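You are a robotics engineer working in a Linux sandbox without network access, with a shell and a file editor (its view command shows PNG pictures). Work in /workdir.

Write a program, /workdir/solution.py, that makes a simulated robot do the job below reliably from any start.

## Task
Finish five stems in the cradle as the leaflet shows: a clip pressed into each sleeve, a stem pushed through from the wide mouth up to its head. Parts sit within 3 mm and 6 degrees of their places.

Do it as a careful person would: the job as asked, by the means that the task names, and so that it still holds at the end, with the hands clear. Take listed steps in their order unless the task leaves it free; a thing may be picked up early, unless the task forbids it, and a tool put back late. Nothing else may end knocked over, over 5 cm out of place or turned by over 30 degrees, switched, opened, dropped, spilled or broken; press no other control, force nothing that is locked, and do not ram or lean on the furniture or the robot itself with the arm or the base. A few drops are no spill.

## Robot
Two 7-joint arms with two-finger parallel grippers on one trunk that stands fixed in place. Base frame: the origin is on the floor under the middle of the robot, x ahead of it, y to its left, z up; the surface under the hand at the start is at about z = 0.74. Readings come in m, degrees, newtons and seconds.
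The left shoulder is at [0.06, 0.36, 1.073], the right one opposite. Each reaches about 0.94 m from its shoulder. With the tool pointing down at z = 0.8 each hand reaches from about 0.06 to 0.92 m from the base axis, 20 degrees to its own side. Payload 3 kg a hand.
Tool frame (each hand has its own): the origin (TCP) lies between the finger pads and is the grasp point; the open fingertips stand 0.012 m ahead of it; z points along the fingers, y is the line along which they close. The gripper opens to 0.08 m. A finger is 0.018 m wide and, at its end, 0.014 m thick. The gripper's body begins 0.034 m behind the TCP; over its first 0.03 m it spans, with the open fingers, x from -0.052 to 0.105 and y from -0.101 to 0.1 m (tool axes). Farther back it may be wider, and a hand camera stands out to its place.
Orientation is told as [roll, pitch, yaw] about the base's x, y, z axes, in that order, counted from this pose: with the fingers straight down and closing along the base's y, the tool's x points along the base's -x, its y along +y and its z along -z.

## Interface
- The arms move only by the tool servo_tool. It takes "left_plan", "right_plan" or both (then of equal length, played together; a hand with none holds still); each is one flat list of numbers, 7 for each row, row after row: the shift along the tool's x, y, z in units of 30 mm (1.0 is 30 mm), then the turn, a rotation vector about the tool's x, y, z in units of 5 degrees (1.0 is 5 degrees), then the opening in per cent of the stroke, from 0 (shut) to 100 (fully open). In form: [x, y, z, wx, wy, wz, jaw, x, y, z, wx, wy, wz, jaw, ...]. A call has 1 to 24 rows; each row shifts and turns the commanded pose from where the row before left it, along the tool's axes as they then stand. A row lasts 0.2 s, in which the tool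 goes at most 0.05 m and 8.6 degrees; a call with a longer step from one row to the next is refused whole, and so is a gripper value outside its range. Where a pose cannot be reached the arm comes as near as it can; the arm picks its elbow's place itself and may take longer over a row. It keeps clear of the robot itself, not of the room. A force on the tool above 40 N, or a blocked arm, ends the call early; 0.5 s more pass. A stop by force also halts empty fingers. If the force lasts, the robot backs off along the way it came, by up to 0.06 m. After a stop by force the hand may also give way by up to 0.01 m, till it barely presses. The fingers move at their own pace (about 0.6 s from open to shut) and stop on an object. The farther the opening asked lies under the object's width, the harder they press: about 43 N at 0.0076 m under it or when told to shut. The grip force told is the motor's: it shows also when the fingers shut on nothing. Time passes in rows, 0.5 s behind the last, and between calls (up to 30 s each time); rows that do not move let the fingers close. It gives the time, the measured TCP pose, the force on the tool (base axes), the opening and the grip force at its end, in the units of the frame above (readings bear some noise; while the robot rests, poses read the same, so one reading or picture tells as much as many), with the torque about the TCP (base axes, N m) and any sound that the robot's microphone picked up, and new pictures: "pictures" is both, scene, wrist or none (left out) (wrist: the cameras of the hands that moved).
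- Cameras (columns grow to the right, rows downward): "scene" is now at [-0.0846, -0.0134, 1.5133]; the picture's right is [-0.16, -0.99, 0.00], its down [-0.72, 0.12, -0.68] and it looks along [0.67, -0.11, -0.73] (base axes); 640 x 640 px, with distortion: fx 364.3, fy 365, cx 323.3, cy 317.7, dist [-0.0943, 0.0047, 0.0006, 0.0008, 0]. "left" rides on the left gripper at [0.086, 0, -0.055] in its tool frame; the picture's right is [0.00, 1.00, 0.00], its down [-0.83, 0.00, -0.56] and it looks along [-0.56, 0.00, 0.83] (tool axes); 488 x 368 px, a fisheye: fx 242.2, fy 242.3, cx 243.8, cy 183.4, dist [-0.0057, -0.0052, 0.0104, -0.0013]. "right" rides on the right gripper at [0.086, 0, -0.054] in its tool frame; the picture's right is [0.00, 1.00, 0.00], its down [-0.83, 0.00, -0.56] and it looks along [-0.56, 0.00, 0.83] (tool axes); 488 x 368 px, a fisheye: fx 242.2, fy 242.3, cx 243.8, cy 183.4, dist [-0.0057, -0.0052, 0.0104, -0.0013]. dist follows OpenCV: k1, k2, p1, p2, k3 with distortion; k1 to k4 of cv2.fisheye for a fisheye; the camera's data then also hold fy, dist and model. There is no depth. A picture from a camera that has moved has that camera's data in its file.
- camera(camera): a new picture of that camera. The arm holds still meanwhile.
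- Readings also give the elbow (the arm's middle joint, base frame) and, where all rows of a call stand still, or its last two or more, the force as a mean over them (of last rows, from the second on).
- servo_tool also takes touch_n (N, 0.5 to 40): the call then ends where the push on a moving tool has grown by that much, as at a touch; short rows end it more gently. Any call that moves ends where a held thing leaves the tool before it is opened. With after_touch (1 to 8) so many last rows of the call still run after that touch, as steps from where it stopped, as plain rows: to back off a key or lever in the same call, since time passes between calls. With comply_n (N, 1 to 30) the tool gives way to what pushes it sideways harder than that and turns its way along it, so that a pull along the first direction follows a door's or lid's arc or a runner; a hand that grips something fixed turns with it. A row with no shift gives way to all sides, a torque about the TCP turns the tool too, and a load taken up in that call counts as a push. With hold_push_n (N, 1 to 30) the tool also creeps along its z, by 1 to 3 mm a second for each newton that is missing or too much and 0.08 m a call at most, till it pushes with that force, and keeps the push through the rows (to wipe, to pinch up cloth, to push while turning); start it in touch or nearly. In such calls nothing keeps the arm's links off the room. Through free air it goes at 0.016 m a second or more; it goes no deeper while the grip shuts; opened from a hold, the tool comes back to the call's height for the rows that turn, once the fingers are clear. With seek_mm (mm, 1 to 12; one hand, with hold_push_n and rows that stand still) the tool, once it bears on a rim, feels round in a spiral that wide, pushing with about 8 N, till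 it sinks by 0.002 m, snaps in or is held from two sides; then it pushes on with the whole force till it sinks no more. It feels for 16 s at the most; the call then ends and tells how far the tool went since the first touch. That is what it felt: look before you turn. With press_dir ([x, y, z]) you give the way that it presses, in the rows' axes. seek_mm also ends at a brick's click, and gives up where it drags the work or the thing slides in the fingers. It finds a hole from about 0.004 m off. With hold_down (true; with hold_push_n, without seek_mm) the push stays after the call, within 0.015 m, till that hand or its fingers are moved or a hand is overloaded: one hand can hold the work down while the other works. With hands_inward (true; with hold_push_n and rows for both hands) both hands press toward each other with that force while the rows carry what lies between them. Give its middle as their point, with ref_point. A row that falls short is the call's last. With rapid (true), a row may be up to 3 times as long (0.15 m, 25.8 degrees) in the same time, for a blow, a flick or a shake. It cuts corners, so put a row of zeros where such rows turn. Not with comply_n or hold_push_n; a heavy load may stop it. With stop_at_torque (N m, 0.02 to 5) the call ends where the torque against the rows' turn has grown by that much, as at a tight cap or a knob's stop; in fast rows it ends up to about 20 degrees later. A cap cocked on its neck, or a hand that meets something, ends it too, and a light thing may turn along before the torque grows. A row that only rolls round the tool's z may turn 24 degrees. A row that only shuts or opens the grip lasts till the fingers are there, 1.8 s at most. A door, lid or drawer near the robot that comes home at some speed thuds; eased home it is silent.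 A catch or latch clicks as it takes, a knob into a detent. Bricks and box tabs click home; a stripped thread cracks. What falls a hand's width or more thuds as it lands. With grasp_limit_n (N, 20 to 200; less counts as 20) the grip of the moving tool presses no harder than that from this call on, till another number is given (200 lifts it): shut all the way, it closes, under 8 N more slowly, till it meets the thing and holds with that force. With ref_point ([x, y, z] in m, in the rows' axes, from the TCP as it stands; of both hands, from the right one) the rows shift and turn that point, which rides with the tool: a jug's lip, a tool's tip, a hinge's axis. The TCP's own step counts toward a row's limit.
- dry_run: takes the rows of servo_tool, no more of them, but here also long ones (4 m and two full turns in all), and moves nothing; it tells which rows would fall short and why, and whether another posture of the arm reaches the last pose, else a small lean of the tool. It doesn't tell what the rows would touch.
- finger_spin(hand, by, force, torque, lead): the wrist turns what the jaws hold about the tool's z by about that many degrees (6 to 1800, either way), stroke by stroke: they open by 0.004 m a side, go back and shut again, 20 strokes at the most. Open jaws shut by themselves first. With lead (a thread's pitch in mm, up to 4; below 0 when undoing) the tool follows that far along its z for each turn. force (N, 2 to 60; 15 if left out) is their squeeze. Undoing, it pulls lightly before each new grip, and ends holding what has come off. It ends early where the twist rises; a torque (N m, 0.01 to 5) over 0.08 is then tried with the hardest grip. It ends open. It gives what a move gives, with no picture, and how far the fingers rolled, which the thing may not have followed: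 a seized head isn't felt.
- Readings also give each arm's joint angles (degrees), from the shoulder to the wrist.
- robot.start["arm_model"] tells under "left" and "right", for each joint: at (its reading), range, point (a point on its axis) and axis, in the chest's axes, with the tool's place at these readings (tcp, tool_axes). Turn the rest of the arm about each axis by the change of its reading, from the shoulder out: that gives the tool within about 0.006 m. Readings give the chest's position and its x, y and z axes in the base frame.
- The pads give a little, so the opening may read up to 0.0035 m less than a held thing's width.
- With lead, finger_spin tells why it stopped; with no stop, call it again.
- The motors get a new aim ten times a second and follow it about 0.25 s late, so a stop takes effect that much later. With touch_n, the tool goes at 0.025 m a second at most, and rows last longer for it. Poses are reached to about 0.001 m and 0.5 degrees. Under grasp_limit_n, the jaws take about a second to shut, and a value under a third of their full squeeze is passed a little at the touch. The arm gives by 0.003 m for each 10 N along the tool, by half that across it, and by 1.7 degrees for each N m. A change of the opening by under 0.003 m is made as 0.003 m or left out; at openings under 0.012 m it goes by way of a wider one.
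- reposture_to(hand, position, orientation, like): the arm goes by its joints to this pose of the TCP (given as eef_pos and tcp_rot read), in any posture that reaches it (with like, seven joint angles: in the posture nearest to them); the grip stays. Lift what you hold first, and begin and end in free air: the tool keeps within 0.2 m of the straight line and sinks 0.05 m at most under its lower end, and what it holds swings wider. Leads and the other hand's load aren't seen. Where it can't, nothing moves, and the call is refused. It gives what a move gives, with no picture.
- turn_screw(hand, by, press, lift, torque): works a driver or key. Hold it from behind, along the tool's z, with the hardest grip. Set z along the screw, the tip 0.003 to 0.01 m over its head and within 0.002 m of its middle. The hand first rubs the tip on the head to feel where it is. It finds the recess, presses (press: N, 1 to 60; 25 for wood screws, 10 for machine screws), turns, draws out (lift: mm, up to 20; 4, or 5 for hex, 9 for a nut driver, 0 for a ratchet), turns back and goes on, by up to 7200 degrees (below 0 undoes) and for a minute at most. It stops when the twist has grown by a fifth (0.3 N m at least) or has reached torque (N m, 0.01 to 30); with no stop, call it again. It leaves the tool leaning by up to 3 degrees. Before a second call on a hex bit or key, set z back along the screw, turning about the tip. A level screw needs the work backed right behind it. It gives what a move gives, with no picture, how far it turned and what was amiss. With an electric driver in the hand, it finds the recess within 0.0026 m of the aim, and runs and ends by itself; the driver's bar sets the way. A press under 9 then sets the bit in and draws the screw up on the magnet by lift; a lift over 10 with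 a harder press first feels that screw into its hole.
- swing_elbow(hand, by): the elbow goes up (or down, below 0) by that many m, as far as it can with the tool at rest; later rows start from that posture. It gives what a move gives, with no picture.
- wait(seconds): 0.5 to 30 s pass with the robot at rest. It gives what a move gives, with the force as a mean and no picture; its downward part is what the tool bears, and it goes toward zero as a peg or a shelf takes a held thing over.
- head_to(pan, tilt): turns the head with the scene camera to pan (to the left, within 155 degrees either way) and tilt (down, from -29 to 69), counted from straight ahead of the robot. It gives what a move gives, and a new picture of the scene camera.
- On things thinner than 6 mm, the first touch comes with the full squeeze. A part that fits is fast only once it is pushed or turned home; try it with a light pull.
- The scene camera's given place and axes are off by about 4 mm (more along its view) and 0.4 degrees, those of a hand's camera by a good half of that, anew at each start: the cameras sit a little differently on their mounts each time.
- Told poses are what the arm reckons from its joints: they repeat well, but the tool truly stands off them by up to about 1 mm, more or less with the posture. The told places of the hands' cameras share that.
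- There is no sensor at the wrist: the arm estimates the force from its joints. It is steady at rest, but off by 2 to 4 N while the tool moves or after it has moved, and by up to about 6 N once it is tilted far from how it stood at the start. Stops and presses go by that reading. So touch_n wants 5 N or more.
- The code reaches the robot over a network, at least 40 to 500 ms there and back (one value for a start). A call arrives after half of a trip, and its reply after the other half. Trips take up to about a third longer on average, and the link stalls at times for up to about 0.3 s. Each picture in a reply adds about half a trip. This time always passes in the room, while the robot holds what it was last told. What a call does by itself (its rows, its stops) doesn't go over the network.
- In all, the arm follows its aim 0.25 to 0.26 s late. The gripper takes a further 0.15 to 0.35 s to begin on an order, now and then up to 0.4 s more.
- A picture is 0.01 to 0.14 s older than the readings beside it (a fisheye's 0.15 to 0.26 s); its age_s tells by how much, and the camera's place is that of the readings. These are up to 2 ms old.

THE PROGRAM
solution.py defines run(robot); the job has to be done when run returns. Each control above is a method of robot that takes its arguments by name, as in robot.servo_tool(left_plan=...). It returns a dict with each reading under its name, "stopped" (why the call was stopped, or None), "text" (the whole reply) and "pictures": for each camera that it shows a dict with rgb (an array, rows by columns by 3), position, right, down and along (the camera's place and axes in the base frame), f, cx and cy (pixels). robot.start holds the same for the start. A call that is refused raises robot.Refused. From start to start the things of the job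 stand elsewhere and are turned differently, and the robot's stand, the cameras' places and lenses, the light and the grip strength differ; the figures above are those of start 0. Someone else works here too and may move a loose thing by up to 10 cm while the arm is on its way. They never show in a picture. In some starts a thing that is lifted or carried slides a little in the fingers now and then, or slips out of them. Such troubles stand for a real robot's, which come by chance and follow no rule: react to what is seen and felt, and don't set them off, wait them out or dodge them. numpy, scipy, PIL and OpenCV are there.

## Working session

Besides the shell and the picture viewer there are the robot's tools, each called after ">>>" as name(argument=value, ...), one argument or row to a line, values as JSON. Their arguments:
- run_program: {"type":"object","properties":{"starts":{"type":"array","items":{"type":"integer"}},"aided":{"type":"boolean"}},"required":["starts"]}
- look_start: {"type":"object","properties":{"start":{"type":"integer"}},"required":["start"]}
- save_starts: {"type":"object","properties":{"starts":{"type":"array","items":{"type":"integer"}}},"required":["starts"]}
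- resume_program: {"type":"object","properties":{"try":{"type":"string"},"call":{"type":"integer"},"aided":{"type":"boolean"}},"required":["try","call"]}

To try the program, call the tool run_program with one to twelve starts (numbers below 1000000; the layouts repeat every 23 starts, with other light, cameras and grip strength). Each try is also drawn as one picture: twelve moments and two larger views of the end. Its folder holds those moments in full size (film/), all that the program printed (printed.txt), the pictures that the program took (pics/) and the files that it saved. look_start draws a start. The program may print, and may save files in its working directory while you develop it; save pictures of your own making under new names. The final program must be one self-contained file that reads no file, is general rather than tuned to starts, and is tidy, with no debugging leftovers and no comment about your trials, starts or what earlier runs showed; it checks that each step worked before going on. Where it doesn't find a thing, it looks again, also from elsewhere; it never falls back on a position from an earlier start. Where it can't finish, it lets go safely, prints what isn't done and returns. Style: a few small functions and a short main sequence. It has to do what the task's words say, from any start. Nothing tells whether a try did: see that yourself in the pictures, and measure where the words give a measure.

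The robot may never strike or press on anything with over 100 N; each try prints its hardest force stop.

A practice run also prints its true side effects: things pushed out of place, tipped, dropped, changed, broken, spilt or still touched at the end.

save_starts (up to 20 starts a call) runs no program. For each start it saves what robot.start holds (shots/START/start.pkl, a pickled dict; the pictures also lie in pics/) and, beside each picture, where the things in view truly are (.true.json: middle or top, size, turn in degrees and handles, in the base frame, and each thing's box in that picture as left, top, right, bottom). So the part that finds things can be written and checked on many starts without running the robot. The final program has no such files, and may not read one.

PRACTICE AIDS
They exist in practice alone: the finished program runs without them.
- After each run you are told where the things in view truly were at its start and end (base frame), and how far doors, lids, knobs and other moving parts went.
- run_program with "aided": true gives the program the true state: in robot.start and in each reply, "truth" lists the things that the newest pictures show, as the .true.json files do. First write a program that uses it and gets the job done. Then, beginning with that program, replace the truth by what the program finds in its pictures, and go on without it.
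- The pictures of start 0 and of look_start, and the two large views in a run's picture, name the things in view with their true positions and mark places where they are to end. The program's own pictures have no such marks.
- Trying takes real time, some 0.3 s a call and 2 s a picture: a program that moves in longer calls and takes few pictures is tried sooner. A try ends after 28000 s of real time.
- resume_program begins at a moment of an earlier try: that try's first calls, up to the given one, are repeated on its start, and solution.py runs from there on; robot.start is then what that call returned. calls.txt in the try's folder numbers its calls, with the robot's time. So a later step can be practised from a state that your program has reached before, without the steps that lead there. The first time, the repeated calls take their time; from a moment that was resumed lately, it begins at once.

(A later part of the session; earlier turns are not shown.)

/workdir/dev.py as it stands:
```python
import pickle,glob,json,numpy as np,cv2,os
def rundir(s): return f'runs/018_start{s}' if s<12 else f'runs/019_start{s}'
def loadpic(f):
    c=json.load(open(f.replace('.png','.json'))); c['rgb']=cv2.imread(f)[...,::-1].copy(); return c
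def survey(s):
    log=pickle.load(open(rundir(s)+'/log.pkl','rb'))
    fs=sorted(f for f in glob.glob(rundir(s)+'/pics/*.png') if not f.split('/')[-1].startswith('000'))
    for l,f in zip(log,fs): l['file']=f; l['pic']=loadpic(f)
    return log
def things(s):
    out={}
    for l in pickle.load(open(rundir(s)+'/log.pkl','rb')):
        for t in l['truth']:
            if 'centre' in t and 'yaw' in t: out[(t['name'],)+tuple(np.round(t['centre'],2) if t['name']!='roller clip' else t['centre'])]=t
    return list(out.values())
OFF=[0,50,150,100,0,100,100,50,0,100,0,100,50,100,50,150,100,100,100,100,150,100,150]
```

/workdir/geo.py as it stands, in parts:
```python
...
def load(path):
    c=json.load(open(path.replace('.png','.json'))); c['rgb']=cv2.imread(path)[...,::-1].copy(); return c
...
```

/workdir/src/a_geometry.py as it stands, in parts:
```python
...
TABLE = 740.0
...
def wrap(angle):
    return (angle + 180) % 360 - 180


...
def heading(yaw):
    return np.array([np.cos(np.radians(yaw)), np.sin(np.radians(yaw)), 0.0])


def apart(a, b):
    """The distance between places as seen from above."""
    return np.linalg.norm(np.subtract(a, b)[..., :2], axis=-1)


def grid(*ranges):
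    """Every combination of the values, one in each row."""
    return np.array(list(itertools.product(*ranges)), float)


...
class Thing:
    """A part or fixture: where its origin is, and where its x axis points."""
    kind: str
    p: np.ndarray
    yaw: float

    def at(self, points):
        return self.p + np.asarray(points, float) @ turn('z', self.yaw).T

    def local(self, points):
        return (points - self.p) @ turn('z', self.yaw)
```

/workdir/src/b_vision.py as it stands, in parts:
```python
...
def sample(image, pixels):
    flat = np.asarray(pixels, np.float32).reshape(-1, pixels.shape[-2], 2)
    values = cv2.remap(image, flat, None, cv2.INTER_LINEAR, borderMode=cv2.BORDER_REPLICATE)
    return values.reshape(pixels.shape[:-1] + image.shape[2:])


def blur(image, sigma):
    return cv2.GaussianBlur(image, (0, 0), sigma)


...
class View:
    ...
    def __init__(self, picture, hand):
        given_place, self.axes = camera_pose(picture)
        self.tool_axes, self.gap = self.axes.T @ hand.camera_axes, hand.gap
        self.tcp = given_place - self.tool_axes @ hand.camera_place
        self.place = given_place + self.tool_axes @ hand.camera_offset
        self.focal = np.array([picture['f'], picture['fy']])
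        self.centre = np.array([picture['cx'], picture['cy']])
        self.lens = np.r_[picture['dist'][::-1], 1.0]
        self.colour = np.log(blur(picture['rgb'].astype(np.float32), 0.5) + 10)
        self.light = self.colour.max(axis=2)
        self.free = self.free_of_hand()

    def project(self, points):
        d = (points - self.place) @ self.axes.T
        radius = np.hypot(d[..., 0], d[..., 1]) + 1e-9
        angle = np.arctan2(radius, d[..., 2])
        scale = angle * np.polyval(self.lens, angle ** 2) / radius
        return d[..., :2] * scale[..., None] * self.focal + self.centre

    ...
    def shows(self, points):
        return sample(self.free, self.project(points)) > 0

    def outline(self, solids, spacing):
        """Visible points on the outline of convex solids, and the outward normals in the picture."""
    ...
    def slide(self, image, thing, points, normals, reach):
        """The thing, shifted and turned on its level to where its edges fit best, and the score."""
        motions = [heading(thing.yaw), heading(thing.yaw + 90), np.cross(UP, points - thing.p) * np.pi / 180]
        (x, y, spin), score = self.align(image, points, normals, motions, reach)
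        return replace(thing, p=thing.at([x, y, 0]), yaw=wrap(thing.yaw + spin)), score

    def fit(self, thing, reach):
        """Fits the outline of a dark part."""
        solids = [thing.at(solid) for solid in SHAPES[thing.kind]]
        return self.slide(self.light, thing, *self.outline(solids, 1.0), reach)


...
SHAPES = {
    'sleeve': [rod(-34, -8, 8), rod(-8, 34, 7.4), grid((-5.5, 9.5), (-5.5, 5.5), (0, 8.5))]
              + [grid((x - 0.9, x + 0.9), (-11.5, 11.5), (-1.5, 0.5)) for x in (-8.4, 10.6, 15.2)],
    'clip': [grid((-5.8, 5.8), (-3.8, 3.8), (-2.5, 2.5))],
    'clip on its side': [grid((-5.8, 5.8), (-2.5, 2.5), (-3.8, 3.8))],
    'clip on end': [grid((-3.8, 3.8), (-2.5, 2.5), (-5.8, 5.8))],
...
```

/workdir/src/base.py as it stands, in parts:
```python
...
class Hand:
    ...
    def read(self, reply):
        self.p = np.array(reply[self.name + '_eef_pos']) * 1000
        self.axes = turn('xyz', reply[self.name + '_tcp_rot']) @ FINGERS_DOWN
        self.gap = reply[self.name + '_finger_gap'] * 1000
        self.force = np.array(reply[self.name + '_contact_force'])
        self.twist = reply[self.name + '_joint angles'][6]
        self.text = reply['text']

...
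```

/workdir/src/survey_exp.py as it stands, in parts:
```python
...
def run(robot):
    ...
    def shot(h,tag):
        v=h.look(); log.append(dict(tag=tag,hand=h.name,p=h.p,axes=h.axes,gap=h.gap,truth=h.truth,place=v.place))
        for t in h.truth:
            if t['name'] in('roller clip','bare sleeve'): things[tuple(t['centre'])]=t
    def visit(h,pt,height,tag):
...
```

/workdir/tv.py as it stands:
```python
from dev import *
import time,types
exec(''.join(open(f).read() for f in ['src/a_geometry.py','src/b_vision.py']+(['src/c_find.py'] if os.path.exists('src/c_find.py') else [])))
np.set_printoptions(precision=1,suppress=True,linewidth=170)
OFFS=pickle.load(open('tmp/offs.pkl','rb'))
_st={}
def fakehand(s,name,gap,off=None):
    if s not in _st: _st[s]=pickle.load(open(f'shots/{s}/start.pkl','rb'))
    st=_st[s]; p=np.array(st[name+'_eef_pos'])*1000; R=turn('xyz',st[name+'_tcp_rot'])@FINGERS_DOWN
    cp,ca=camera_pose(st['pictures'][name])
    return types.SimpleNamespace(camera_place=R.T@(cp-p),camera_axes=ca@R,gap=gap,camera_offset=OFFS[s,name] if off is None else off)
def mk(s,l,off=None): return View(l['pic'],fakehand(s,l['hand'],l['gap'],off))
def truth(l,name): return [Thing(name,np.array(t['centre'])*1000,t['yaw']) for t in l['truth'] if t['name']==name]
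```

View /workdir/tmp/a.png

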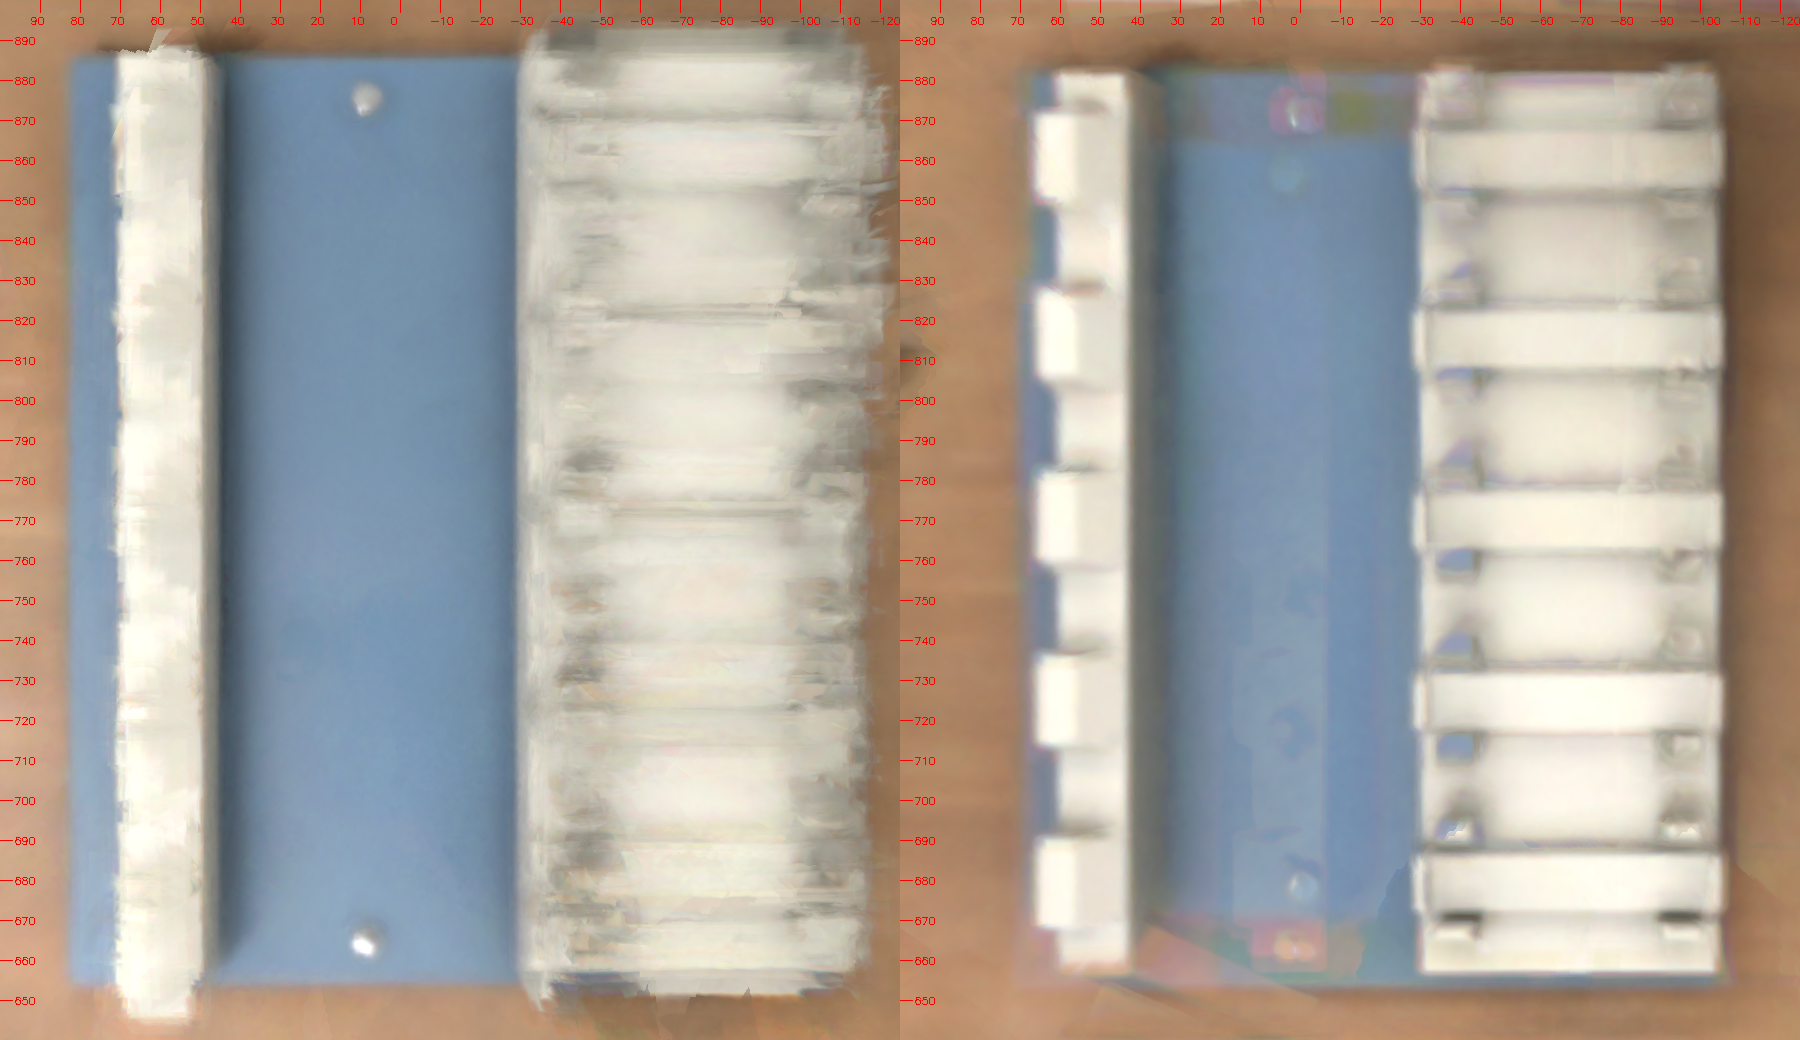

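```bash
cd /workdir && cat > src/c_find.py <<'E'


# ---------------------------------------------------------------- finding things

def plan_view(view, image, xs, ys, z):
    """The image as seen from straight above a level, and where that is valid."""
    points = np.stack(np.broadcast_arrays(xs[:, None], ys[None, :], z), axis=-1).astype(float)
    pixels = view.project(points)
    steep = apart(points, view.place) < 1.3 * (view.place[2] - z)
    return sample(image, pixels), (sample(view.free, pixels) > 0) & steep


def warmth(view):
    return view.colour[..., 0] - view.colour[..., 2]


def spot_cradle(views):
    """The cradle's rough place, from the broad blue strip between its seats and its rest bar."""
    xs, ys = np.arange(520, 920, 2), np.arange(-400, 500, 2)
    blue, seen = 0, 0
    for view in views:
        image, valid = plan_view(view, warmth(view), xs, ys, TABLE + 8)
        blue, seen = blue + (valid & (image < -0.2)), seen + valid
    mask = cv2.morphologyEx(np.uint8(blue > 0.4 * seen), cv2.MORPH_CLOSE, np.ones((5, 5)))
    mask = cv2.morphologyEx(mask, cv2.MORPH_OPEN, np.ones((13, 13)))
    for contour in cv2.findContours(mask, cv2.RETR_EXTERNAL, cv2.CHAIN_APPROX_NONE)[0]:
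        (column, row), sides, angle = cv2.minAreaRect(contour)
        if 100 < max(sides) < 130 and 24 < min(sides) < 60:
            strip = Thing('cradle', np.array([xs[0] + 2 * row, ys[0] + 2 * column, TABLE]), (45 - angle) % 90 - 45)
            return replace(strip, p=strip.at([0, -np.mean(STRIP), 0]))
    return None


def fit_cradle(view, cradle):
    """Fits the edges of the blue strip; the camera has to be above the strip."""
    strip = cradle.at(grid((-116, 116), STRIP, [8]))
    return view.slide(warmth(view), cradle, *view.outline([strip], 3.0), [12, 14, 5])


STRIP = (38.0, 112.5)
E
cat > t2.py <<'E'
from tv import *
for s in range(23):
    L=survey(s); V=[mk(s,l) for l in L if l['tag']=='survey']; c=spot_cradle(V)
    if c is None: print(s,'none'); continue
    txt=f'{s} {c.p-[770,-67+OFF[s],740]} {c.yaw:.1f}'
    for l in L:
        if 40<c.local(l['place'])[1]<110 and 655<l['place'][0]<885:
            v=mk(s,l); f,sc=fit_cradle(v,c); f,sc=fit_cradle(v,f); txt+=f" | {l['hand'][0]} z{l['place'][2]:.0f} {(f.p-[770,-67+OFF[s],740])[:2]} {f.yaw:.2f} {sc:.2f}"
    print(txt)
E
python3 t2.py
```

```text
0 [1.  0.8 0. ] 0.0
1 [-1.8 -1.8  0. ] -0.6 | l z882 [0.3 0.4] -0.21 0.39
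2 [ 0.  -0.2  0. ] 0.0 | l z970 [-0.5 -0.1] 0.05 0.51 | l z970 [ 0.2 -1.3] -0.09 0.46 | l z882 [ 0.3 -0.9] 0.00 0.43
3 [-1.  -0.2  0. ] 0.0 | l z881 [-0.8  0.2] -0.23 0.42 | l z882 [-1.3 -0.4] -0.26 0.44
4 [-1.   0.8  0. ] 0.0 | r z882 [-1.  -0.2] -0.20 0.37
5 [-1.  -0.2  0. ] 0.0
6 [0.  0.8 0. ] 0.0 | l z882 [1.6 1.2] -0.12 0.40 | l z881 [-0.  1.] -0.18 0.42
7 [ 0.  -2.2  0. ] 0.0
8 [-0.   0.7  0. ] 0.0 | r z882 [-0.4 -0.7] -0.38 0.31 | r z882 [-0.8 -1.1] -0.47 0.34 | l z882 [ 1.1 -0.7] -0.30 0.41
9 [-1.  -1.2  0. ] 0.0 | l z882 [ 0.5 -0.7] 0.03 0.46 | l z882 [ 0.5 -0.8] -0.12 0.43 | l z883 [-0.3 -1.4] -0.37 0.49
10 [0.  0.8 0. ] 0.0
11 [-1.  -1.2  0. ] 0.0 | l z881 [ 0.3 -0.1] -0.05 0.44
12 [  0.  -49.2   0. ] 0.0
13 [-2.   0.8  0. ] 0.0
14 [-1.6 -1.2  0. ] -1.2
15 [ 1.  -0.2  0. ] 0.0 | l z971 [-2.2  0.1] 0.22 0.46 | l z971 [ 1.2 -1.6] 0.02 0.43
16 [-1.  -1.2  0. ] 0.0
17 [ 0.  -1.2  0. ] 0.0 | l z882 [0.2 0.3] 0.23 0.43 | l z883 [0.2 0. ] 0.22 0.43
18 [-1.   1.8  0. ] 0.0 | l z882 [-0.7  2.5] 0.10 0.44
19 [-1.  -1.2  0. ] 0.0
20 [0.8 1.5 0. ] 0.6 | l z970 [-0.   1.4] 0.15 0.49 | l z970 [1.3 2.5] -0.01 0.45 | l z882 [1.2 2.6] 0.09 0.41
21 [-0.2 -1.1  0. ] 0.6
22 [ 0.  -0.2  0. ] 0.0 | l z970 [-0.8 -0.6] 0.27 0.48 | l z970 [0.3 0.4] 0.19 0.44 | l z882 [0.3 0.8] 0.45 0.44
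```

```bash
cd /workdir && sed -i 's/100,0,100,50,100,50,150/100,0,100,0,100,50,150/' dev.py && cat > t3.py <<'E'
from tv import *
def ring_contrast(view):
    xs=np.arange(view.place[0]-240,view.place[0]+240); ys=np.arange(view.place[1]-240,view.place[1]+240)
    light,valid=plan_view(view,view.light,xs,ys,TABLE+4)
    soft=blur(light,1.8)
    ring=np.sort([np.roll(soft,np.round(11*heading(a)[:2]).astype(int),(0,1)) for a in np.arange(0,360,22.5)],axis=0)
    C=ring[2]-soft; ok=minimum_filter(valid,15)
    pk=np.argwhere((C==maximum_filter(C,13))&(C>0.12)&ok)
    return [(np.array([xs[i],ys[j],TABLE+4]),C[i,j],soft[i,j],np.median(light[valid])) for i,j in pk],(xs,ys,ok)
rows=[];miss=[]
for s in range(23):
    cr=Thing('c',np.array([770,-67+OFF[s],740.]),0)
    clips=[np.array(t['centre'])*1000 for t in things(s) if t['name']=='roller clip']; sl=[Thing('s',np.array(t['centre'])*1000,t['yaw']) for t in things(s) if t['name']=='bare sleeve']
    best=np.zeros(len(clips))
    for k,l in enumerate(survey(s)):
        if l['tag']!='survey': continue
        v=mk(s,l); pk,(xs,ys,ok)=ring_contrast(v)
        for p,c,val,med in pk:
            q=cr.local(p)
            if not(522<p[0]<915 and -330<q[1]<470): continue
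            if any((np.abs(t.local(p)[:2])<[42,16]).all() for t in sl): continue
            if abs(q[0])<116 and (-41<q[1]<38 or 112<q[1]<130): continue
            d=apart(p,np.array(clips)); true=d.min()<9
            w=v.colour[tuple(v.project(p)[::-1].round().astype(int))]
            f,sc=max((v.fit(Thing('clip',p-[0,0,1.5],a),[3,3,15]) for a in (0,30,60,90,120,150)),key=lambda r:r[1]) if c>0.2 else (0,0)
            if true: best[d.argmin()]=max(best[d.argmin()],c)
            rows.append((true,c,val-med,w[0]-w[2],sc,s,k,*q[:2],apart(p,v.place)))
    miss+=[(s,clips[i][:2],round(b,2)) for i,b in enumerate(best) if b<0.5]
R=np.array(rows); pickle.dump(R,open('tmp/R.pkl','wb')); print(miss)
np.set_printoptions(precision=2)
for t in (1,0):
    A=R[R[:,0]==t]; print(t,len(A)); print(np.percentile(A[:,1:5],[0,1,5,50,95,99,100],axis=0).T)
import matplotlib; matplotlib.use('Agg'); import matplotlib.pyplot as P
f,ax=P.subplots(1,3,figsize=(15,5))
for a,j in zip(ax,(2,3,4)): a.scatter(R[:,1],R[:,j],c=np.where(R[:,0]>0,'g','r'),s=6)
P.savefig('tmp/a.png',dpi=80)
E
time python3 t3.py
```

```text
[(21, array([535., 230.]), np.float64(0.44))]
1 424
[[ 0.18  0.37  0.52  0.96  1.18  1.26  1.33]
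 [-1.55 -1.51 -1.39 -1.11 -0.54 -0.39 -0.26]
 [-0.51 -0.26 -0.1   0.12  0.36  0.57  0.68]
 [ 0.    0.38  0.49  0.65  0.76  0.79  0.85]]
0 7086
[[ 0.12  0.12  0.13  0.23  0.55  0.75  1.22]
 [-1.41 -1.14 -1.01 -0.45 -0.15 -0.06  0.11]
 [-0.52 -0.39 -0.26  0.56  0.78  0.89  1.18]
 [ 0.    0.    0.    0.31  0.55  0.64  0.78]]Traceback (most recent call last):
  File "/workdir/t3.py", line 33, in <module>
    import matplotlib; matplotlib.use('Agg'); import matplotlib.pyplot as P
    ^^^^^^^^^^^^^^^^^
ModuleNotFoundError: No module named 'matplotlib'

real	1m4.928s
user	1m4.328s
sys	0m1.028s
```

```bash
cd /workdir && cat > t4.py <<'E'
from tv import *
R=pickle.load(open('tmp/R.pkl','rb')); np.set_printoptions(precision=2)
ok=(R[:,1]>0.42)&(R[:,4]>0.45)&(R[:,3]<0.45)&(R[:,2]<-0.45)
print((ok&(R[:,0]==1)).sum(),(ok&(R[:,0]==0)).sum())
tiles=[]
for sel in (R[ok&(R[:,0]==0)][:48],R[~ok&(R[:,0]==1)][:32]):
    for r in sel:
        s=int(r[5]); l=survey(s)[int(r[6])]; v=mk(s,l); uv=v.project(np.array([770+r[7],-67+OFF[s]+r[8],744]))
        im=cv2.getRectSubPix(l['pic']['rgb'][...,::-1].copy(),(45,45),tuple(map(float,uv))); im=cv2.resize((255*(im/255.)**.6).astype(np.uint8),None,fx=2,fy=2)
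        cv2.putText(im,f'{s} {r[7]:.0f},{r[8]:.0f}',(1,10),0,.33,(0,255,255)); cv2.putText(im,f'{r[1]:.1f} {r[4]:.2f} d{r[9]:.0f}',(1,86),0,.33,(0,255,255)); tiles.append(im)
    while len(tiles)%16: tiles.append(tiles[0]*0)
cv2.imwrite('tmp/a.png',np.vstack([np.hstack(tiles[i:i+16]) for i in range(0,len(tiles),16)]))
E
python3 t4.py
```

```text
389 101
```

View /workdir/tmp/a.png

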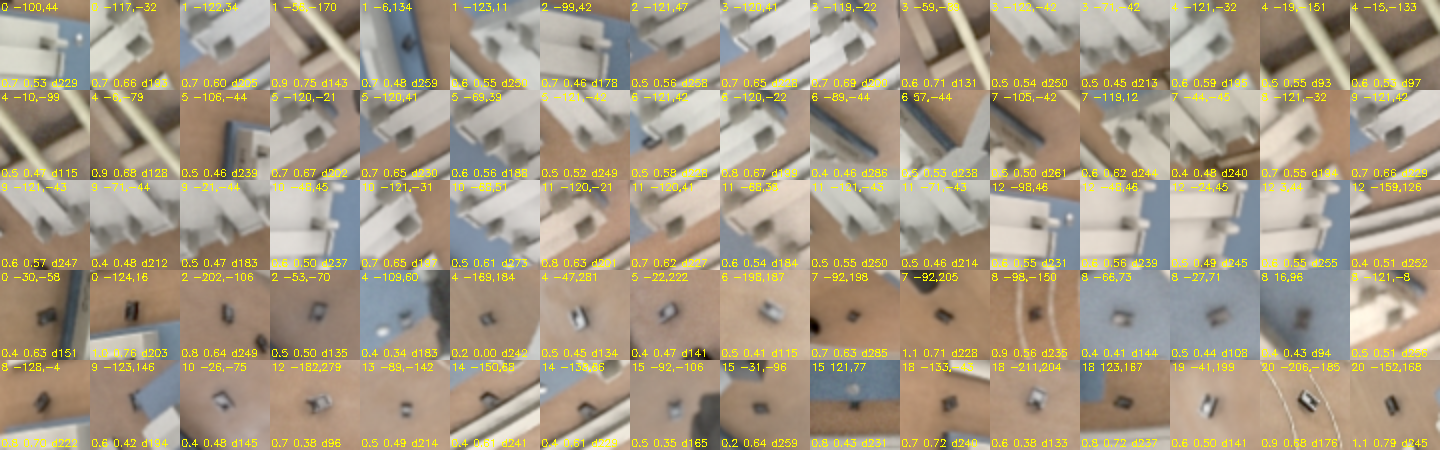

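```bash
cd /workdir && python3 - <<'E'
s=open('src/b_vision.py').read()
s=s.replace('''        self.light = self.colour.max(axis=2)
''','''        self.light = self.colour.max(axis=2)
        self.warmth = self.colour[..., 0] - self.colour[..., 2]
        self.unblack = self.light + 0.6 * np.abs(self.warmth - 0.1)
''')
s=s.replace("return self.slide(self.light, thing, *self.outline(solids, 1.0), reach)","return self.slide(self.unblack, thing, *self.outline(solids, 1.0), reach)")
open('src/b_vision.py','w').write(s)
s=open('src/c_find.py').read()
s=s.replace('''def warmth(view):
    return view.colour[..., 0] - view.colour[..., 2]


''','').replace('warmth(view)','view.warmth')
s=s[:s.index('STRIP = (38')]+'''STRIP = (38.0, 112.5)
CRADLE_BLOCKS = [((-116, 116), (-41, 149), 8), ((-113, 113), (-38, 38), 30), ((-113, 113), (112.5, 132), 27),
                 ((-107, 107), (-33, -22), 38), ((-107, 107), (22, 33), 38)]
MAP_X, MAP_Y = np.arange(400, 1060), np.arange(-660, 700)


def shifted(image, by):
    return cv2.warpAffine(image, np.float32([[1, 0, -by[1]], [0, 1, -by[0]]]), image.shape[::-1],
                          borderMode=cv2.BORDER_REPLICATE)


def peaks(strength, valid, spacing, least):
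    found = np.argwhere((strength == maximum_filter(strength, spacing)) & (strength > least) & valid)
    return sorted(map(tuple, found), key=lambda cell: -strength[cell])


def dark_lines(image, length, flank, step):
    """For each cell: how much darker than both its flanks a line through it is, and its direction."""
    yaws, answers = np.arange(0, 180, step), []
    for yaw in yaws:
        kernel = np.zeros((length + 1, length + 1), np.uint8)
        ends = [((length / 2 + side * length / 2 * heading(yaw)[1::-1]) * 16).astype(int).tolist() for side in (1, -1)]
        cv2.line(kernel, *ends, 255, 1, cv2.LINE_AA, 4)
        line = cv2.filter2D(image, -1, kernel / kernel.sum())
        answers.append(np.minimum(*[shifted(line, heading(yaw + side) * flank) for side in (90, -90)]) - line)
    return np.max(answers, axis=0), yaws[np.argmax(answers, axis=0)]


def dark_spots(image, radius):
    """For each cell: how much darker it is than most of a ring round it."""
    ring = np.sort([shifted(image, heading(yaw) * radius) for yaw in np.arange(0, 360, 22.5)], axis=0)
    return ring[2] - image


def paint(heights, thing, xs, ys, top):
    corners = thing.at(grid(xs, ys, [0]))[[0, 1, 3, 2]] - [MAP_X[0], MAP_Y[0], 0]
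    mask = cv2.fillConvexPoly(np.zeros(heights.shape, np.uint8), corners[:, 1::-1].round().astype(np.int32), 1)
    np.maximum(heights, mask * np.float32(top), out=heights)


def cell_of(points):
    return (np.clip(points[..., 0] - MAP_X[0] + 0.5, 0, len(MAP_X) - 1).astype(int),
            np.clip(points[..., 1] - MAP_Y[0] + 0.5, 0, len(MAP_Y) - 1).astype(int))


class Bench:
    """What is known of the table: the cradle, the loose dark parts and a map of pale things."""

    def __init__(self, cradle):
        self.cradle, self.parts, self.seated = cradle, [], []
        self.fixed = np.full((len(MAP_X), len(MAP_Y)), TABLE, np.float32)
        for xs, ys, top in CRADLE_BLOCKS:
            paint(self.fixed, cradle, xs, ys, TABLE + top)
        self.clutter = np.zeros_like(self.fixed)

    def floor(self, points):
        return self.fixed[cell_of(points)]

    def in_clear_sight(self, view, points):
        """Whether the cradle's raised parts, and what is seated in it, leave the points in sight."""
        tall = cv2.dilate(np.where(self.fixed > TABLE + 8, self.fixed + 10, 0), np.ones((3, 3)))
        rays = [points + (view.place - points) * rise / (view.place[2] - points[..., 2:]) for rise in (0, 10, 20, 30)]
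        return np.all([tall[cell_of(ray)] < ray[..., 2] for ray in rays], axis=0)

    def resting(self, view, kind, p, yaw):
        """The part that is seen in the direction of p, lying on the table or on the cradle's plate."""
        z = min(self.floor(p), TABLE + 8) - SHAPES[kind][0][:, 2].min()
        return Thing(kind, view.place + (p - view.place) * (view.place[2] - z) / (view.place[2] - p[2]), yaw)

    def sightings(self, view):
        """The sleeves and clips that a picture from above shows."""
        xs, ys = [np.arange(middle - 240, middle + 240, 2.0) for middle in view.place[:2]]
        image, valid = plan_view(view, blur(view.unblack, 1.0), xs, ys, TABLE + 5)
        places = np.stack(np.broadcast_arrays(xs[:, None], ys[None, :], TABLE + 5), axis=-1)
        valid = minimum_filter(valid, 7) & self.in_clear_sight(view, places) & self.in_work_area(places)
        found = []
        strength, yaws = dark_lines(blur(image, 1.5), 30, 9, 10)
        for cell in peaks(strength, valid, 15, 0.45):
            sleeve = view.fit(self.resting(view, 'sleeve', places[cell], yaws[cell]), [12, 5, 10])[0]
            found.append((sleeve, strength[cell]))
        strength = dark_spots(blur(image, 0.7), 5.5)
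        for cell in peaks(strength, valid, 7, 0.35):
            found.append((self.resting(view, 'clip', places[cell], 0), strength[cell]))
        return found

    def in_work_area(self, points):
        x, y = np.moveaxis(self.cradle.local(points)[..., :2], -1, 0)
        return (x > -247) & (x < np.where(np.abs(y - 70) < 220, 143, 175)) & (y > -400) & (y < 480)
'''
open('src/c_find.py','w').write(s)
E
cat > t3.py <<'E'
from tv import *
rows=[]
for s in range(23):
    B=Bench(Thing('c',np.array([770,-67+OFF[s],740.]),0))
    clips=np.array([np.array(t['centre'])*1000 for t in things(s) if t['name']=='roller clip']); sl=[Thing('s',np.array(t['centre'])*1000,t['yaw']) for t in things(s) if t['name']=='bare sleeve']
    for k,l in enumerate(survey(s)):
        v=mk(s,l); t0=time.time(); F=B.sightings(v); dt=time.time()-t0
        for f,c in F:
            if f.kind=='clip':
                if any((np.abs(t.local(f.p)[:2])<[42,16]).all() for t in sl): continue
                d=apart(f.p,clips); g,sc=max((v.fit(replace(f,yaw=a),[3,3,15]) for a in (0,30,60,90,120,150)),key=lambda r:r[1]); e=0
            else:
                d=apart(f.p,np.array([t.p for t in sl])); t=sl[d.argmin()]
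                a=v.fit(f,[3,2,4]); b=v.fit(replace(f,yaw=f.yaw+180),[3,2,4]); g,sc=max(a,b,key=lambda r:r[1]); e=abs(a[1]-b[1])*(1 if abs(wrap(g.yaw-t.yaw))<90 else -1)
            rows.append((f.kind=='sleeve',d.min()<9,c,sc,v.warmth[tuple(v.project(f.p)[::-1].round().astype(int))],s,k,*f.p[:2],apart(f.p,v.place),d.argmin(),e,d.min()))
print(dt); pickle.dump(np.array(rows),open('tmp/R.pkl','wb'))
E
cat > t4.py <<'E'
from tv import *
R=pickle.load(open('tmp/R.pkl','rb')); np.set_printoptions(precision=2); tiles=[]
for kind in (0,1):
  for close in (0,1):
    for t in (1,0):
        A=R[(R[:,0]==kind)&(R[:,1]==t)&((R[:,6]>-1)&((R[:,9]<40)==close))]
        if len(A): print('sleeve' if kind else 'clip','close' if close else 'far',t,len(A),np.percentile(A[:,[2,3,4,11,12]],[0,2,50,98,100],axis=0).T.round(2).tolist()[:3+2*kind*t])
  A=R[(R[:,0]==kind)&(R[:,1]==0)]; A=A[np.argsort(-A[:,2]-A[:,3])]
  for r in A[:32]:
        s=int(r[5]); l=survey(s)[int(r[6])]; v=mk(s,l); uv=v.project(np.array([r[7],r[8],744])); w=45*(1+kind)
        im=cv2.getRectSubPix(l['pic']['rgb'][...,::-1].copy(),(w,w),tuple(map(float,uv))); im=cv2.resize((255*(im/255.)**.6).astype(np.uint8),(90,90))
        cv2.putText(im,f'{s} {r[7]:.0f},{r[8]:.0f}',(1,10),0,.33,(0,255,255)); cv2.putText(im,f'{r[2]:.1f} {r[3]:.2f} d{r[9]:.0f}',(1,86),0,.33,(0,255,255)); tiles.append(im)
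  while len(tiles)%16: tiles.append(tiles[0]*0)
cv2.imwrite('tmp/a.png',np.vstack([np.hstack(tiles[i:i+16]) for i in range(0,len(tiles),16)]))
E
python3 t3.py && python3 t4.py
```

```text
0.16845965385437012
clip far 1 550 [[0.36, 0.47, 1.11, 1.61, 1.86], [0.33, 0.48, 0.67, 0.78, 0.85], [-0.5, -0.12, 0.1, 0.47, 0.8]]
clip far 0 1428 [[0.35, 0.35, 0.41, 0.76, 1.1], [0.14, 0.2, 0.41, 0.61, 0.73], [-0.37, -0.27, 0.54, 0.87, 1.11]]
clip close 1 140 [[0.65, 0.82, 1.45, 1.71, 1.77], [0.42, 0.5, 0.65, 0.74, 0.76], [-0.08, -0.04, 0.09, 0.28, 0.29]]
clip close 0 106 [[0.35, 0.35, 0.46, 0.72, 0.82], [0.23, 0.23, 0.42, 0.61, 0.62], [-0.4, -0.36, 0.49, 0.83, 0.9]]
sleeve far 1 504 [[0.54, 0.83, 1.3, 1.49, 1.58], [0.4, 0.48, 0.66, 0.8, 0.84], [-0.08, -0.05, 0.09, 0.33, 0.47], [-0.06, -0.02, 0.08, 0.2, 0.21], [0.1, 0.31, 1.53, 6.4, 8.84]]
sleeve far 0 443 [[0.45, 0.45, 0.61, 1.04, 1.4], [0.12, 0.18, 0.28, 0.49, 0.69], [-0.46, -0.37, 0.39, 0.8, 0.89]]
sleeve close 1 64 [[1.07, 1.26, 1.45, 1.56, 1.57], [0.55, 0.58, 0.68, 0.74, 0.74], [-0.04, -0.03, 0.09, 0.22, 0.23], [0.06, 0.08, 0.19, 0.24, 0.25], [0.33, 0.42, 1.15, 3.16, 3.4]]
sleeve close 0 61 [[0.46, 0.46, 0.57, 0.97, 0.99], [0.13, 0.2, 0.27, 0.33, 0.33], [-0.42, -0.42, 0.58, 0.79, 0.86]]
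```

View /workdir/tmp/a.png

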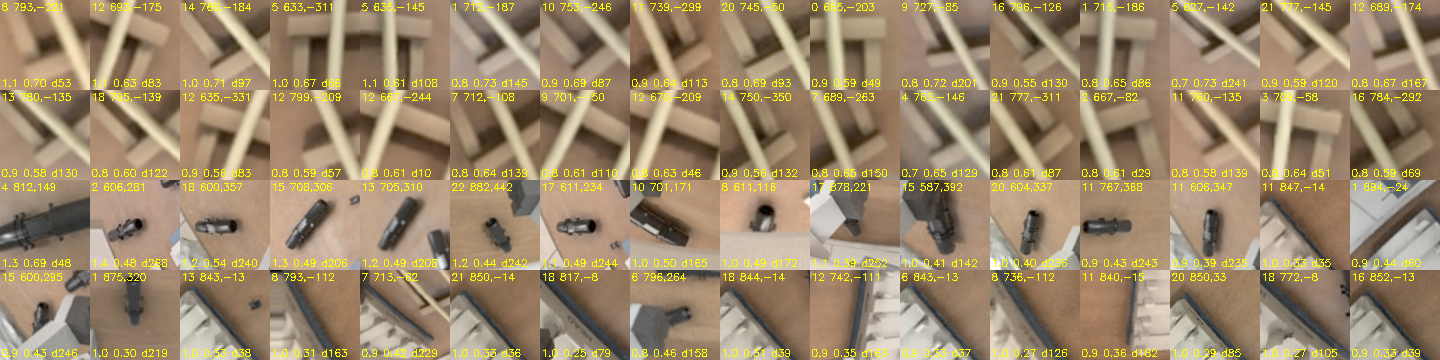

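```bash
cd /workdir && python3 - <<'E'
s=open('src/c_find.py').read()
s=s[:s.index('    def sightings(')]+'''    def in_work_area(self, points):
        x, y = np.moveaxis(self.cradle.local(points)[..., :2], -1, 0)
        return (x > -247) & (x < np.where(np.abs(y - 70) < 220, 143, 175)) & (y > -400) & (y < 480)

    def sightings(self, view):
        """The sleeves and clips that a picture from above shows."""
        xs, ys = [np.arange(middle - 240, middle + 240, 2.0) for middle in view.place[:2]]
        image, valid = plan_view(view, blur(view.unblack, 1.0), xs, ys, TABLE + 5)
        tint = np.maximum(np.abs(plan_view(view, blur(view.warmth, 1.0), xs, ys, TABLE + 5)[0] - 0.1) - 0.2, 0)
        places = level(xs, ys, TABLE + 5)
        valid = minimum_filter(valid, 7) & self.in_clear_sight(view, places) & self.in_work_area(places)
        found = []
        strength, yaws = dark_lines(blur(image, 1.5), 30, 9, 10)
        for cell in peaks(strength - 1.5 * tint, valid, 15, 0.7):
            sleeve = view.fit(self.resting(view, 'sleeve', places[cell], yaws[cell]), [14, 5, 10])
            sleeve = max((view.fit(replace(sleeve, yaw=sleeve.yaw + flip), [3, 2, 4]) for flip in (0, 180)), key=score_of)
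            if sleeve.score > 0.45 and not any(covers(other, sleeve.p) for other in found):
                found.append(sleeve)
        strength = dark_spots(blur(image, 0.7), 5.5) - 1.5 * tint
        for cell in peaks(strength, valid, 7, 0.55):
            clip = replace(self.resting(view, 'clip', places[cell], 0), score=strength[cell] / 2.5)
            if not any(covers(other, clip.p) for other in found):
                found.append(clip)
        return found

    def notice(self, view):
        """Adds what a picture from above shows to the list of parts and to the map."""
        for part in self.sightings(view):
            self.parts = [other for other in self.parts if not covers(part, other.p)] + [part]
        self.parts = [part for part in self.parts if part.kind == 'sleeve'
                      or not any(covers(other, part.p) for other in self.parts if other.kind == 'sleeve')]
        window = tuple(slice(max(middle - 200, 0), middle + 200) for middle in cell_of(view.place))
        places = level(MAP_X[window[0]], MAP_Y[window[1]], TABLE + 8)
        colour, valid = plan_view(view, view.colour, MAP_X[window[0]], MAP_Y[window[1]], TABLE + 8)
        valid &= (apart(places, view.place) < 0.8 * (view.place[2] - TABLE)) & self.in_clear_sight(view, places)
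        valid &= maximum_filter(self.fixed[window], 7) == TABLE
        green, warmth = colour[..., 1], colour[..., 0] - colour[..., 2]
        if valid.sum() > 2000:
            wood = valid & (warmth >= np.median(warmth[valid]))
            pale = (green > np.median(green[wood]) + 0.35) & (warmth < np.median(warmth[wood]) - 0.3)
            solid = cv2.morphologyEx(np.uint8(pale & valid), cv2.MORPH_OPEN, np.ones((4, 4)))
            self.clutter[window][valid] = (TABLE + np.where(solid, np.where(warmth > 0.28, 20, 13), 0))[valid]

    def heights(self, without=None):
        """The height of everything that a hand could run into."""
        heights = np.maximum(self.fixed, self.clutter)
        for part in self.parts + self.seated:
            if part is not without:
                corners = np.vstack(SHAPES[part.kind])
                x, y, z = corners.max(axis=0)
                paint(heights, part, (-x, x), (-y, y), part.p[2] + z)
        behind = np.where(np.abs(MAP_Y - self.cradle.p[1] - 70) < 225, 140, 180) + self.cradle.p[0]
        return np.maximum(heights, TABLE + 1.75 * (MAP_X[:, None] - behind), dtype=np.float32)


def covers(part, p):
    return (np.abs(part.local(p)[:2]) < ((42, 15) if part.kind == 'sleeve' else (10, 10))).all()


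def score_of(thing):
    return thing.score
'''
s=s.replace('''def plan_view(view, image, xs, ys, z):
    """The image as seen from straight above a level, and where that is valid."""
    points = np.stack(np.broadcast_arrays(xs[:, None], ys[None, :], z), axis=-1).astype(float)
''','''def level(xs, ys, z):
    return np.stack(np.broadcast_arrays(xs[:, None], ys[None, :], z), axis=-1).astype(float)


def plan_view(view, image, xs, ys, z):
    """The image as seen from straight above a level, and where that is valid."""
    points = level(xs, ys, z)
''')
s=s.replace('''        self.clutter = np.zeros_like(self.fixed)
''','''        self.clutter = np.full_like(self.fixed, TABLE)
        self.sight_line = maximum_filter(np.where(self.fixed > TABLE + 8, self.fixed + 10, 0), 3)
''').replace('''        tall = cv2.dilate(np.where(self.fixed > TABLE + 8, self.fixed + 10, 0), np.ones((3, 3)))
''','').replace('tall[cell_of(ray)]','self.sight_line[cell_of(ray)]')
open('src/c_find.py','w').write(s)
s=open('src/b_vision.py').read()
s=s.replace("return replace(thing, p=thing.at([x, y, 0]), yaw=wrap(thing.yaw + spin)), score","return replace(thing, p=thing.at([x, y, 0]), yaw=wrap(thing.yaw + spin), score=score)").replace("to where its edges fit best, and the score.","to where its edges fit best.")
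open('src/b_vision.py','w').write(s)
s=open('src/a_geometry.py').read()
s=s.replace("    yaw: float\n","    yaw: float\n    score: float = 0.0\n")
open('src/a_geometry.py','w').write(s)
E
cat > t5.py <<'E'
from tv import *
tiles=[]
for s in range(23):
    B=Bench(Thing('cradle',np.array([770,-67+OFF[s],740.]),0)); t0=time.time()
    for l in survey(s):
        if l['tag']=='survey': B.notice(mk(s,l))
    T=[t for t in things(s) if t['name'] in('roller clip','bare sleeve')]; P=np.array([t['centre'] for t in T])*1000
    false=[(p.kind,p.p[:2].round(),round(p.score,2)) for p in B.parts if apart(p.p,P).min()>8]
    miss=[(t['name'],q[:2]) for t,q in zip(T,P) if apart(q,np.array([p.p for p in B.parts])).min()>8]
    if false or miss: print(s,'false',false,'miss',miss)
    H=B.heights(); pickle.dump((B.clutter.astype(np.uint16)),open(f'tmp/clutter{s}.pkl','wb'))
    im=cv2.applyColorMap(np.clip((H-740)*6,0,255).astype(np.uint8),cv2.COLORMAP_TURBO)[110:560,200:1180][::-1,::-1]
    im=cv2.resize(im,None,fx=.45,fy=.45,interpolation=cv2.INTER_AREA); cv2.putText(im,str(s),(3,40),0,.6,(255,255,255)); tiles.append(im)
print(time.time()-t0)
tiles.append(tiles[0]*0)
cv2.imwrite('tmp/a.png',np.vstack([np.hstack(tiles[i:i+4]) for i in range(0,24,4)]))
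E
python3 t5.py
```

```text
1 false [('clip', array([ 714., -187.]), np.float32(0.33))] miss []
2 false [('sleeve', array([608., 280.]), np.float32(0.48))] miss [('bare sleeve', array([585., 289.])), ('bare sleeve', array([913., 423.]))]
4 false [('clip', array([ 763., -146.]), np.float32(0.3))] miss [('bare sleeve', array([801., 150.])), ('bare sleeve', array([786., 155.]))]
5 false [('clip', array([ 635., -145.]), np.float32(0.27))] miss []
7 false [('clip', array([827., -59.]), np.float32(0.24)), ('clip', array([852., -59.]), np.float32(0.22)), ('clip', array([801., -59.]), np.float32(0.22))] miss []
10 false [('clip', array([ 753., -246.]), np.float32(0.25))] miss []
11 false [('clip', array([800.,  -8.]), np.float32(0.29)), ('clip', array([833.,  -8.]), np.float32(0.27)), ('clip', array([880.,  -8.]), np.float32(0.26)), ('clip', array([849.,  -8.]), np.float32(0.23)), ('clip', array([868.,  -8.]), np.float32(0.23))] miss []
12 false [('clip', array([ 691., -176.]), np.float32(0.23))] miss []
14 false [('clip', array([845., -57.]), np.float32(0.25)), ('clip', array([824., -57.]), np.float32(0.25)), ('clip', array([804., -57.]), np.float32(0.23)), ('clip', array([791., -57.]), np.float32(0.22)), ('clip', array([ 766., -184.]), np.float32(0.33))] miss []
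15 false [('sleeve', array([590., 283.]), np.float32(0.63))] miss [('bare sleeve', array([583., 290.]))]
17 false [('sleeve', array([610., 233.]), np.float32(0.49))] miss [('bare sleeve', array([598., 241.]))]
18 false [('clip', array([849.,  -8.]), np.float32(0.24)), ('clip', array([802.,  -8.]), np.float32(0.24)), ('clip', array([826.,  -8.]), np.float32(0.24)), ('clip', array([878.,  -8.]), np.float32(0.22))] miss []
21 false [('clip', array([784.,  -9.]), np.float32(0.22))] miss [('roller clip', array([535., 230.]))]
1.6004908084869385
```

View /workdir/tmp/a.png

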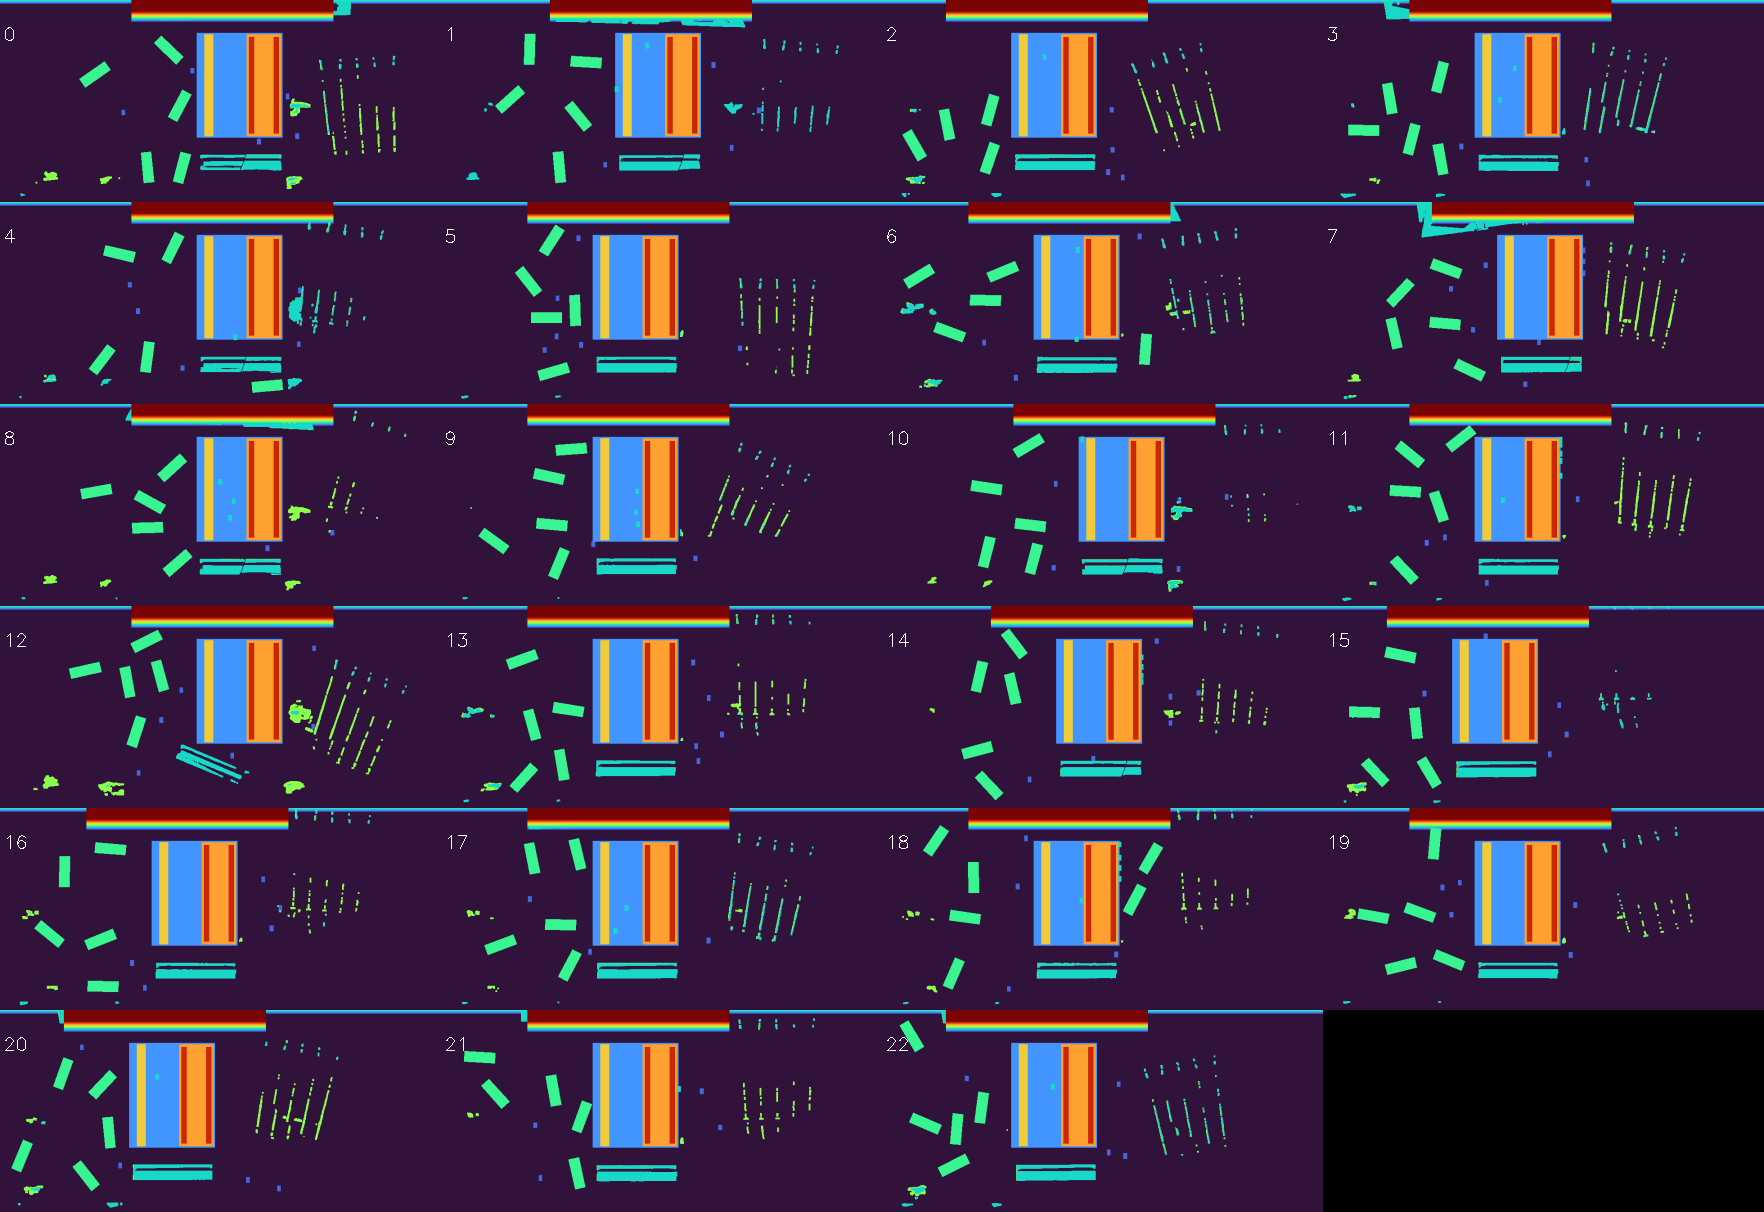

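```bash
cd /workdir && cat > t6.py <<'E'
from tv import *
tiles=[]
for s in range(23):
    xs=np.arange(990,850,-1.); ys=np.arange(560,-300,-1.)+OFF[s]; acc=np.zeros((len(xs),len(ys),3)); best=np.full(acc.shape[:2],1e9)
    for l in survey(s):
        if l['tag']!='survey': continue
        v=mk(s,l); im,ok=plan_view(v,v.colour,xs,ys,740); d=apart(level(xs,ys,740),v.place); m=ok&(d<best); acc[m]=im[m]; best[m]=d[m]
    im=np.ascontiguousarray((np.clip((np.exp(acc)-10)/255,0,1)**.6*255).astype(np.uint8)[...,::-1]); im[990-910,::6]=(0,255,0)
    cv2.putText(im,str(s),(3,130),0,.6,(0,255,255),2); tiles.append(cv2.resize(im,None,fx=.66,fy=.66,interpolation=cv2.INTER_AREA))
tiles.append(tiles[0]*0)
cv2.imwrite('tmp/a.png',np.vstack([np.hstack(tiles[i:i+3]) for i in range(0,24,3)]))
E
python3 t6.py
```

```text
(no output)
```

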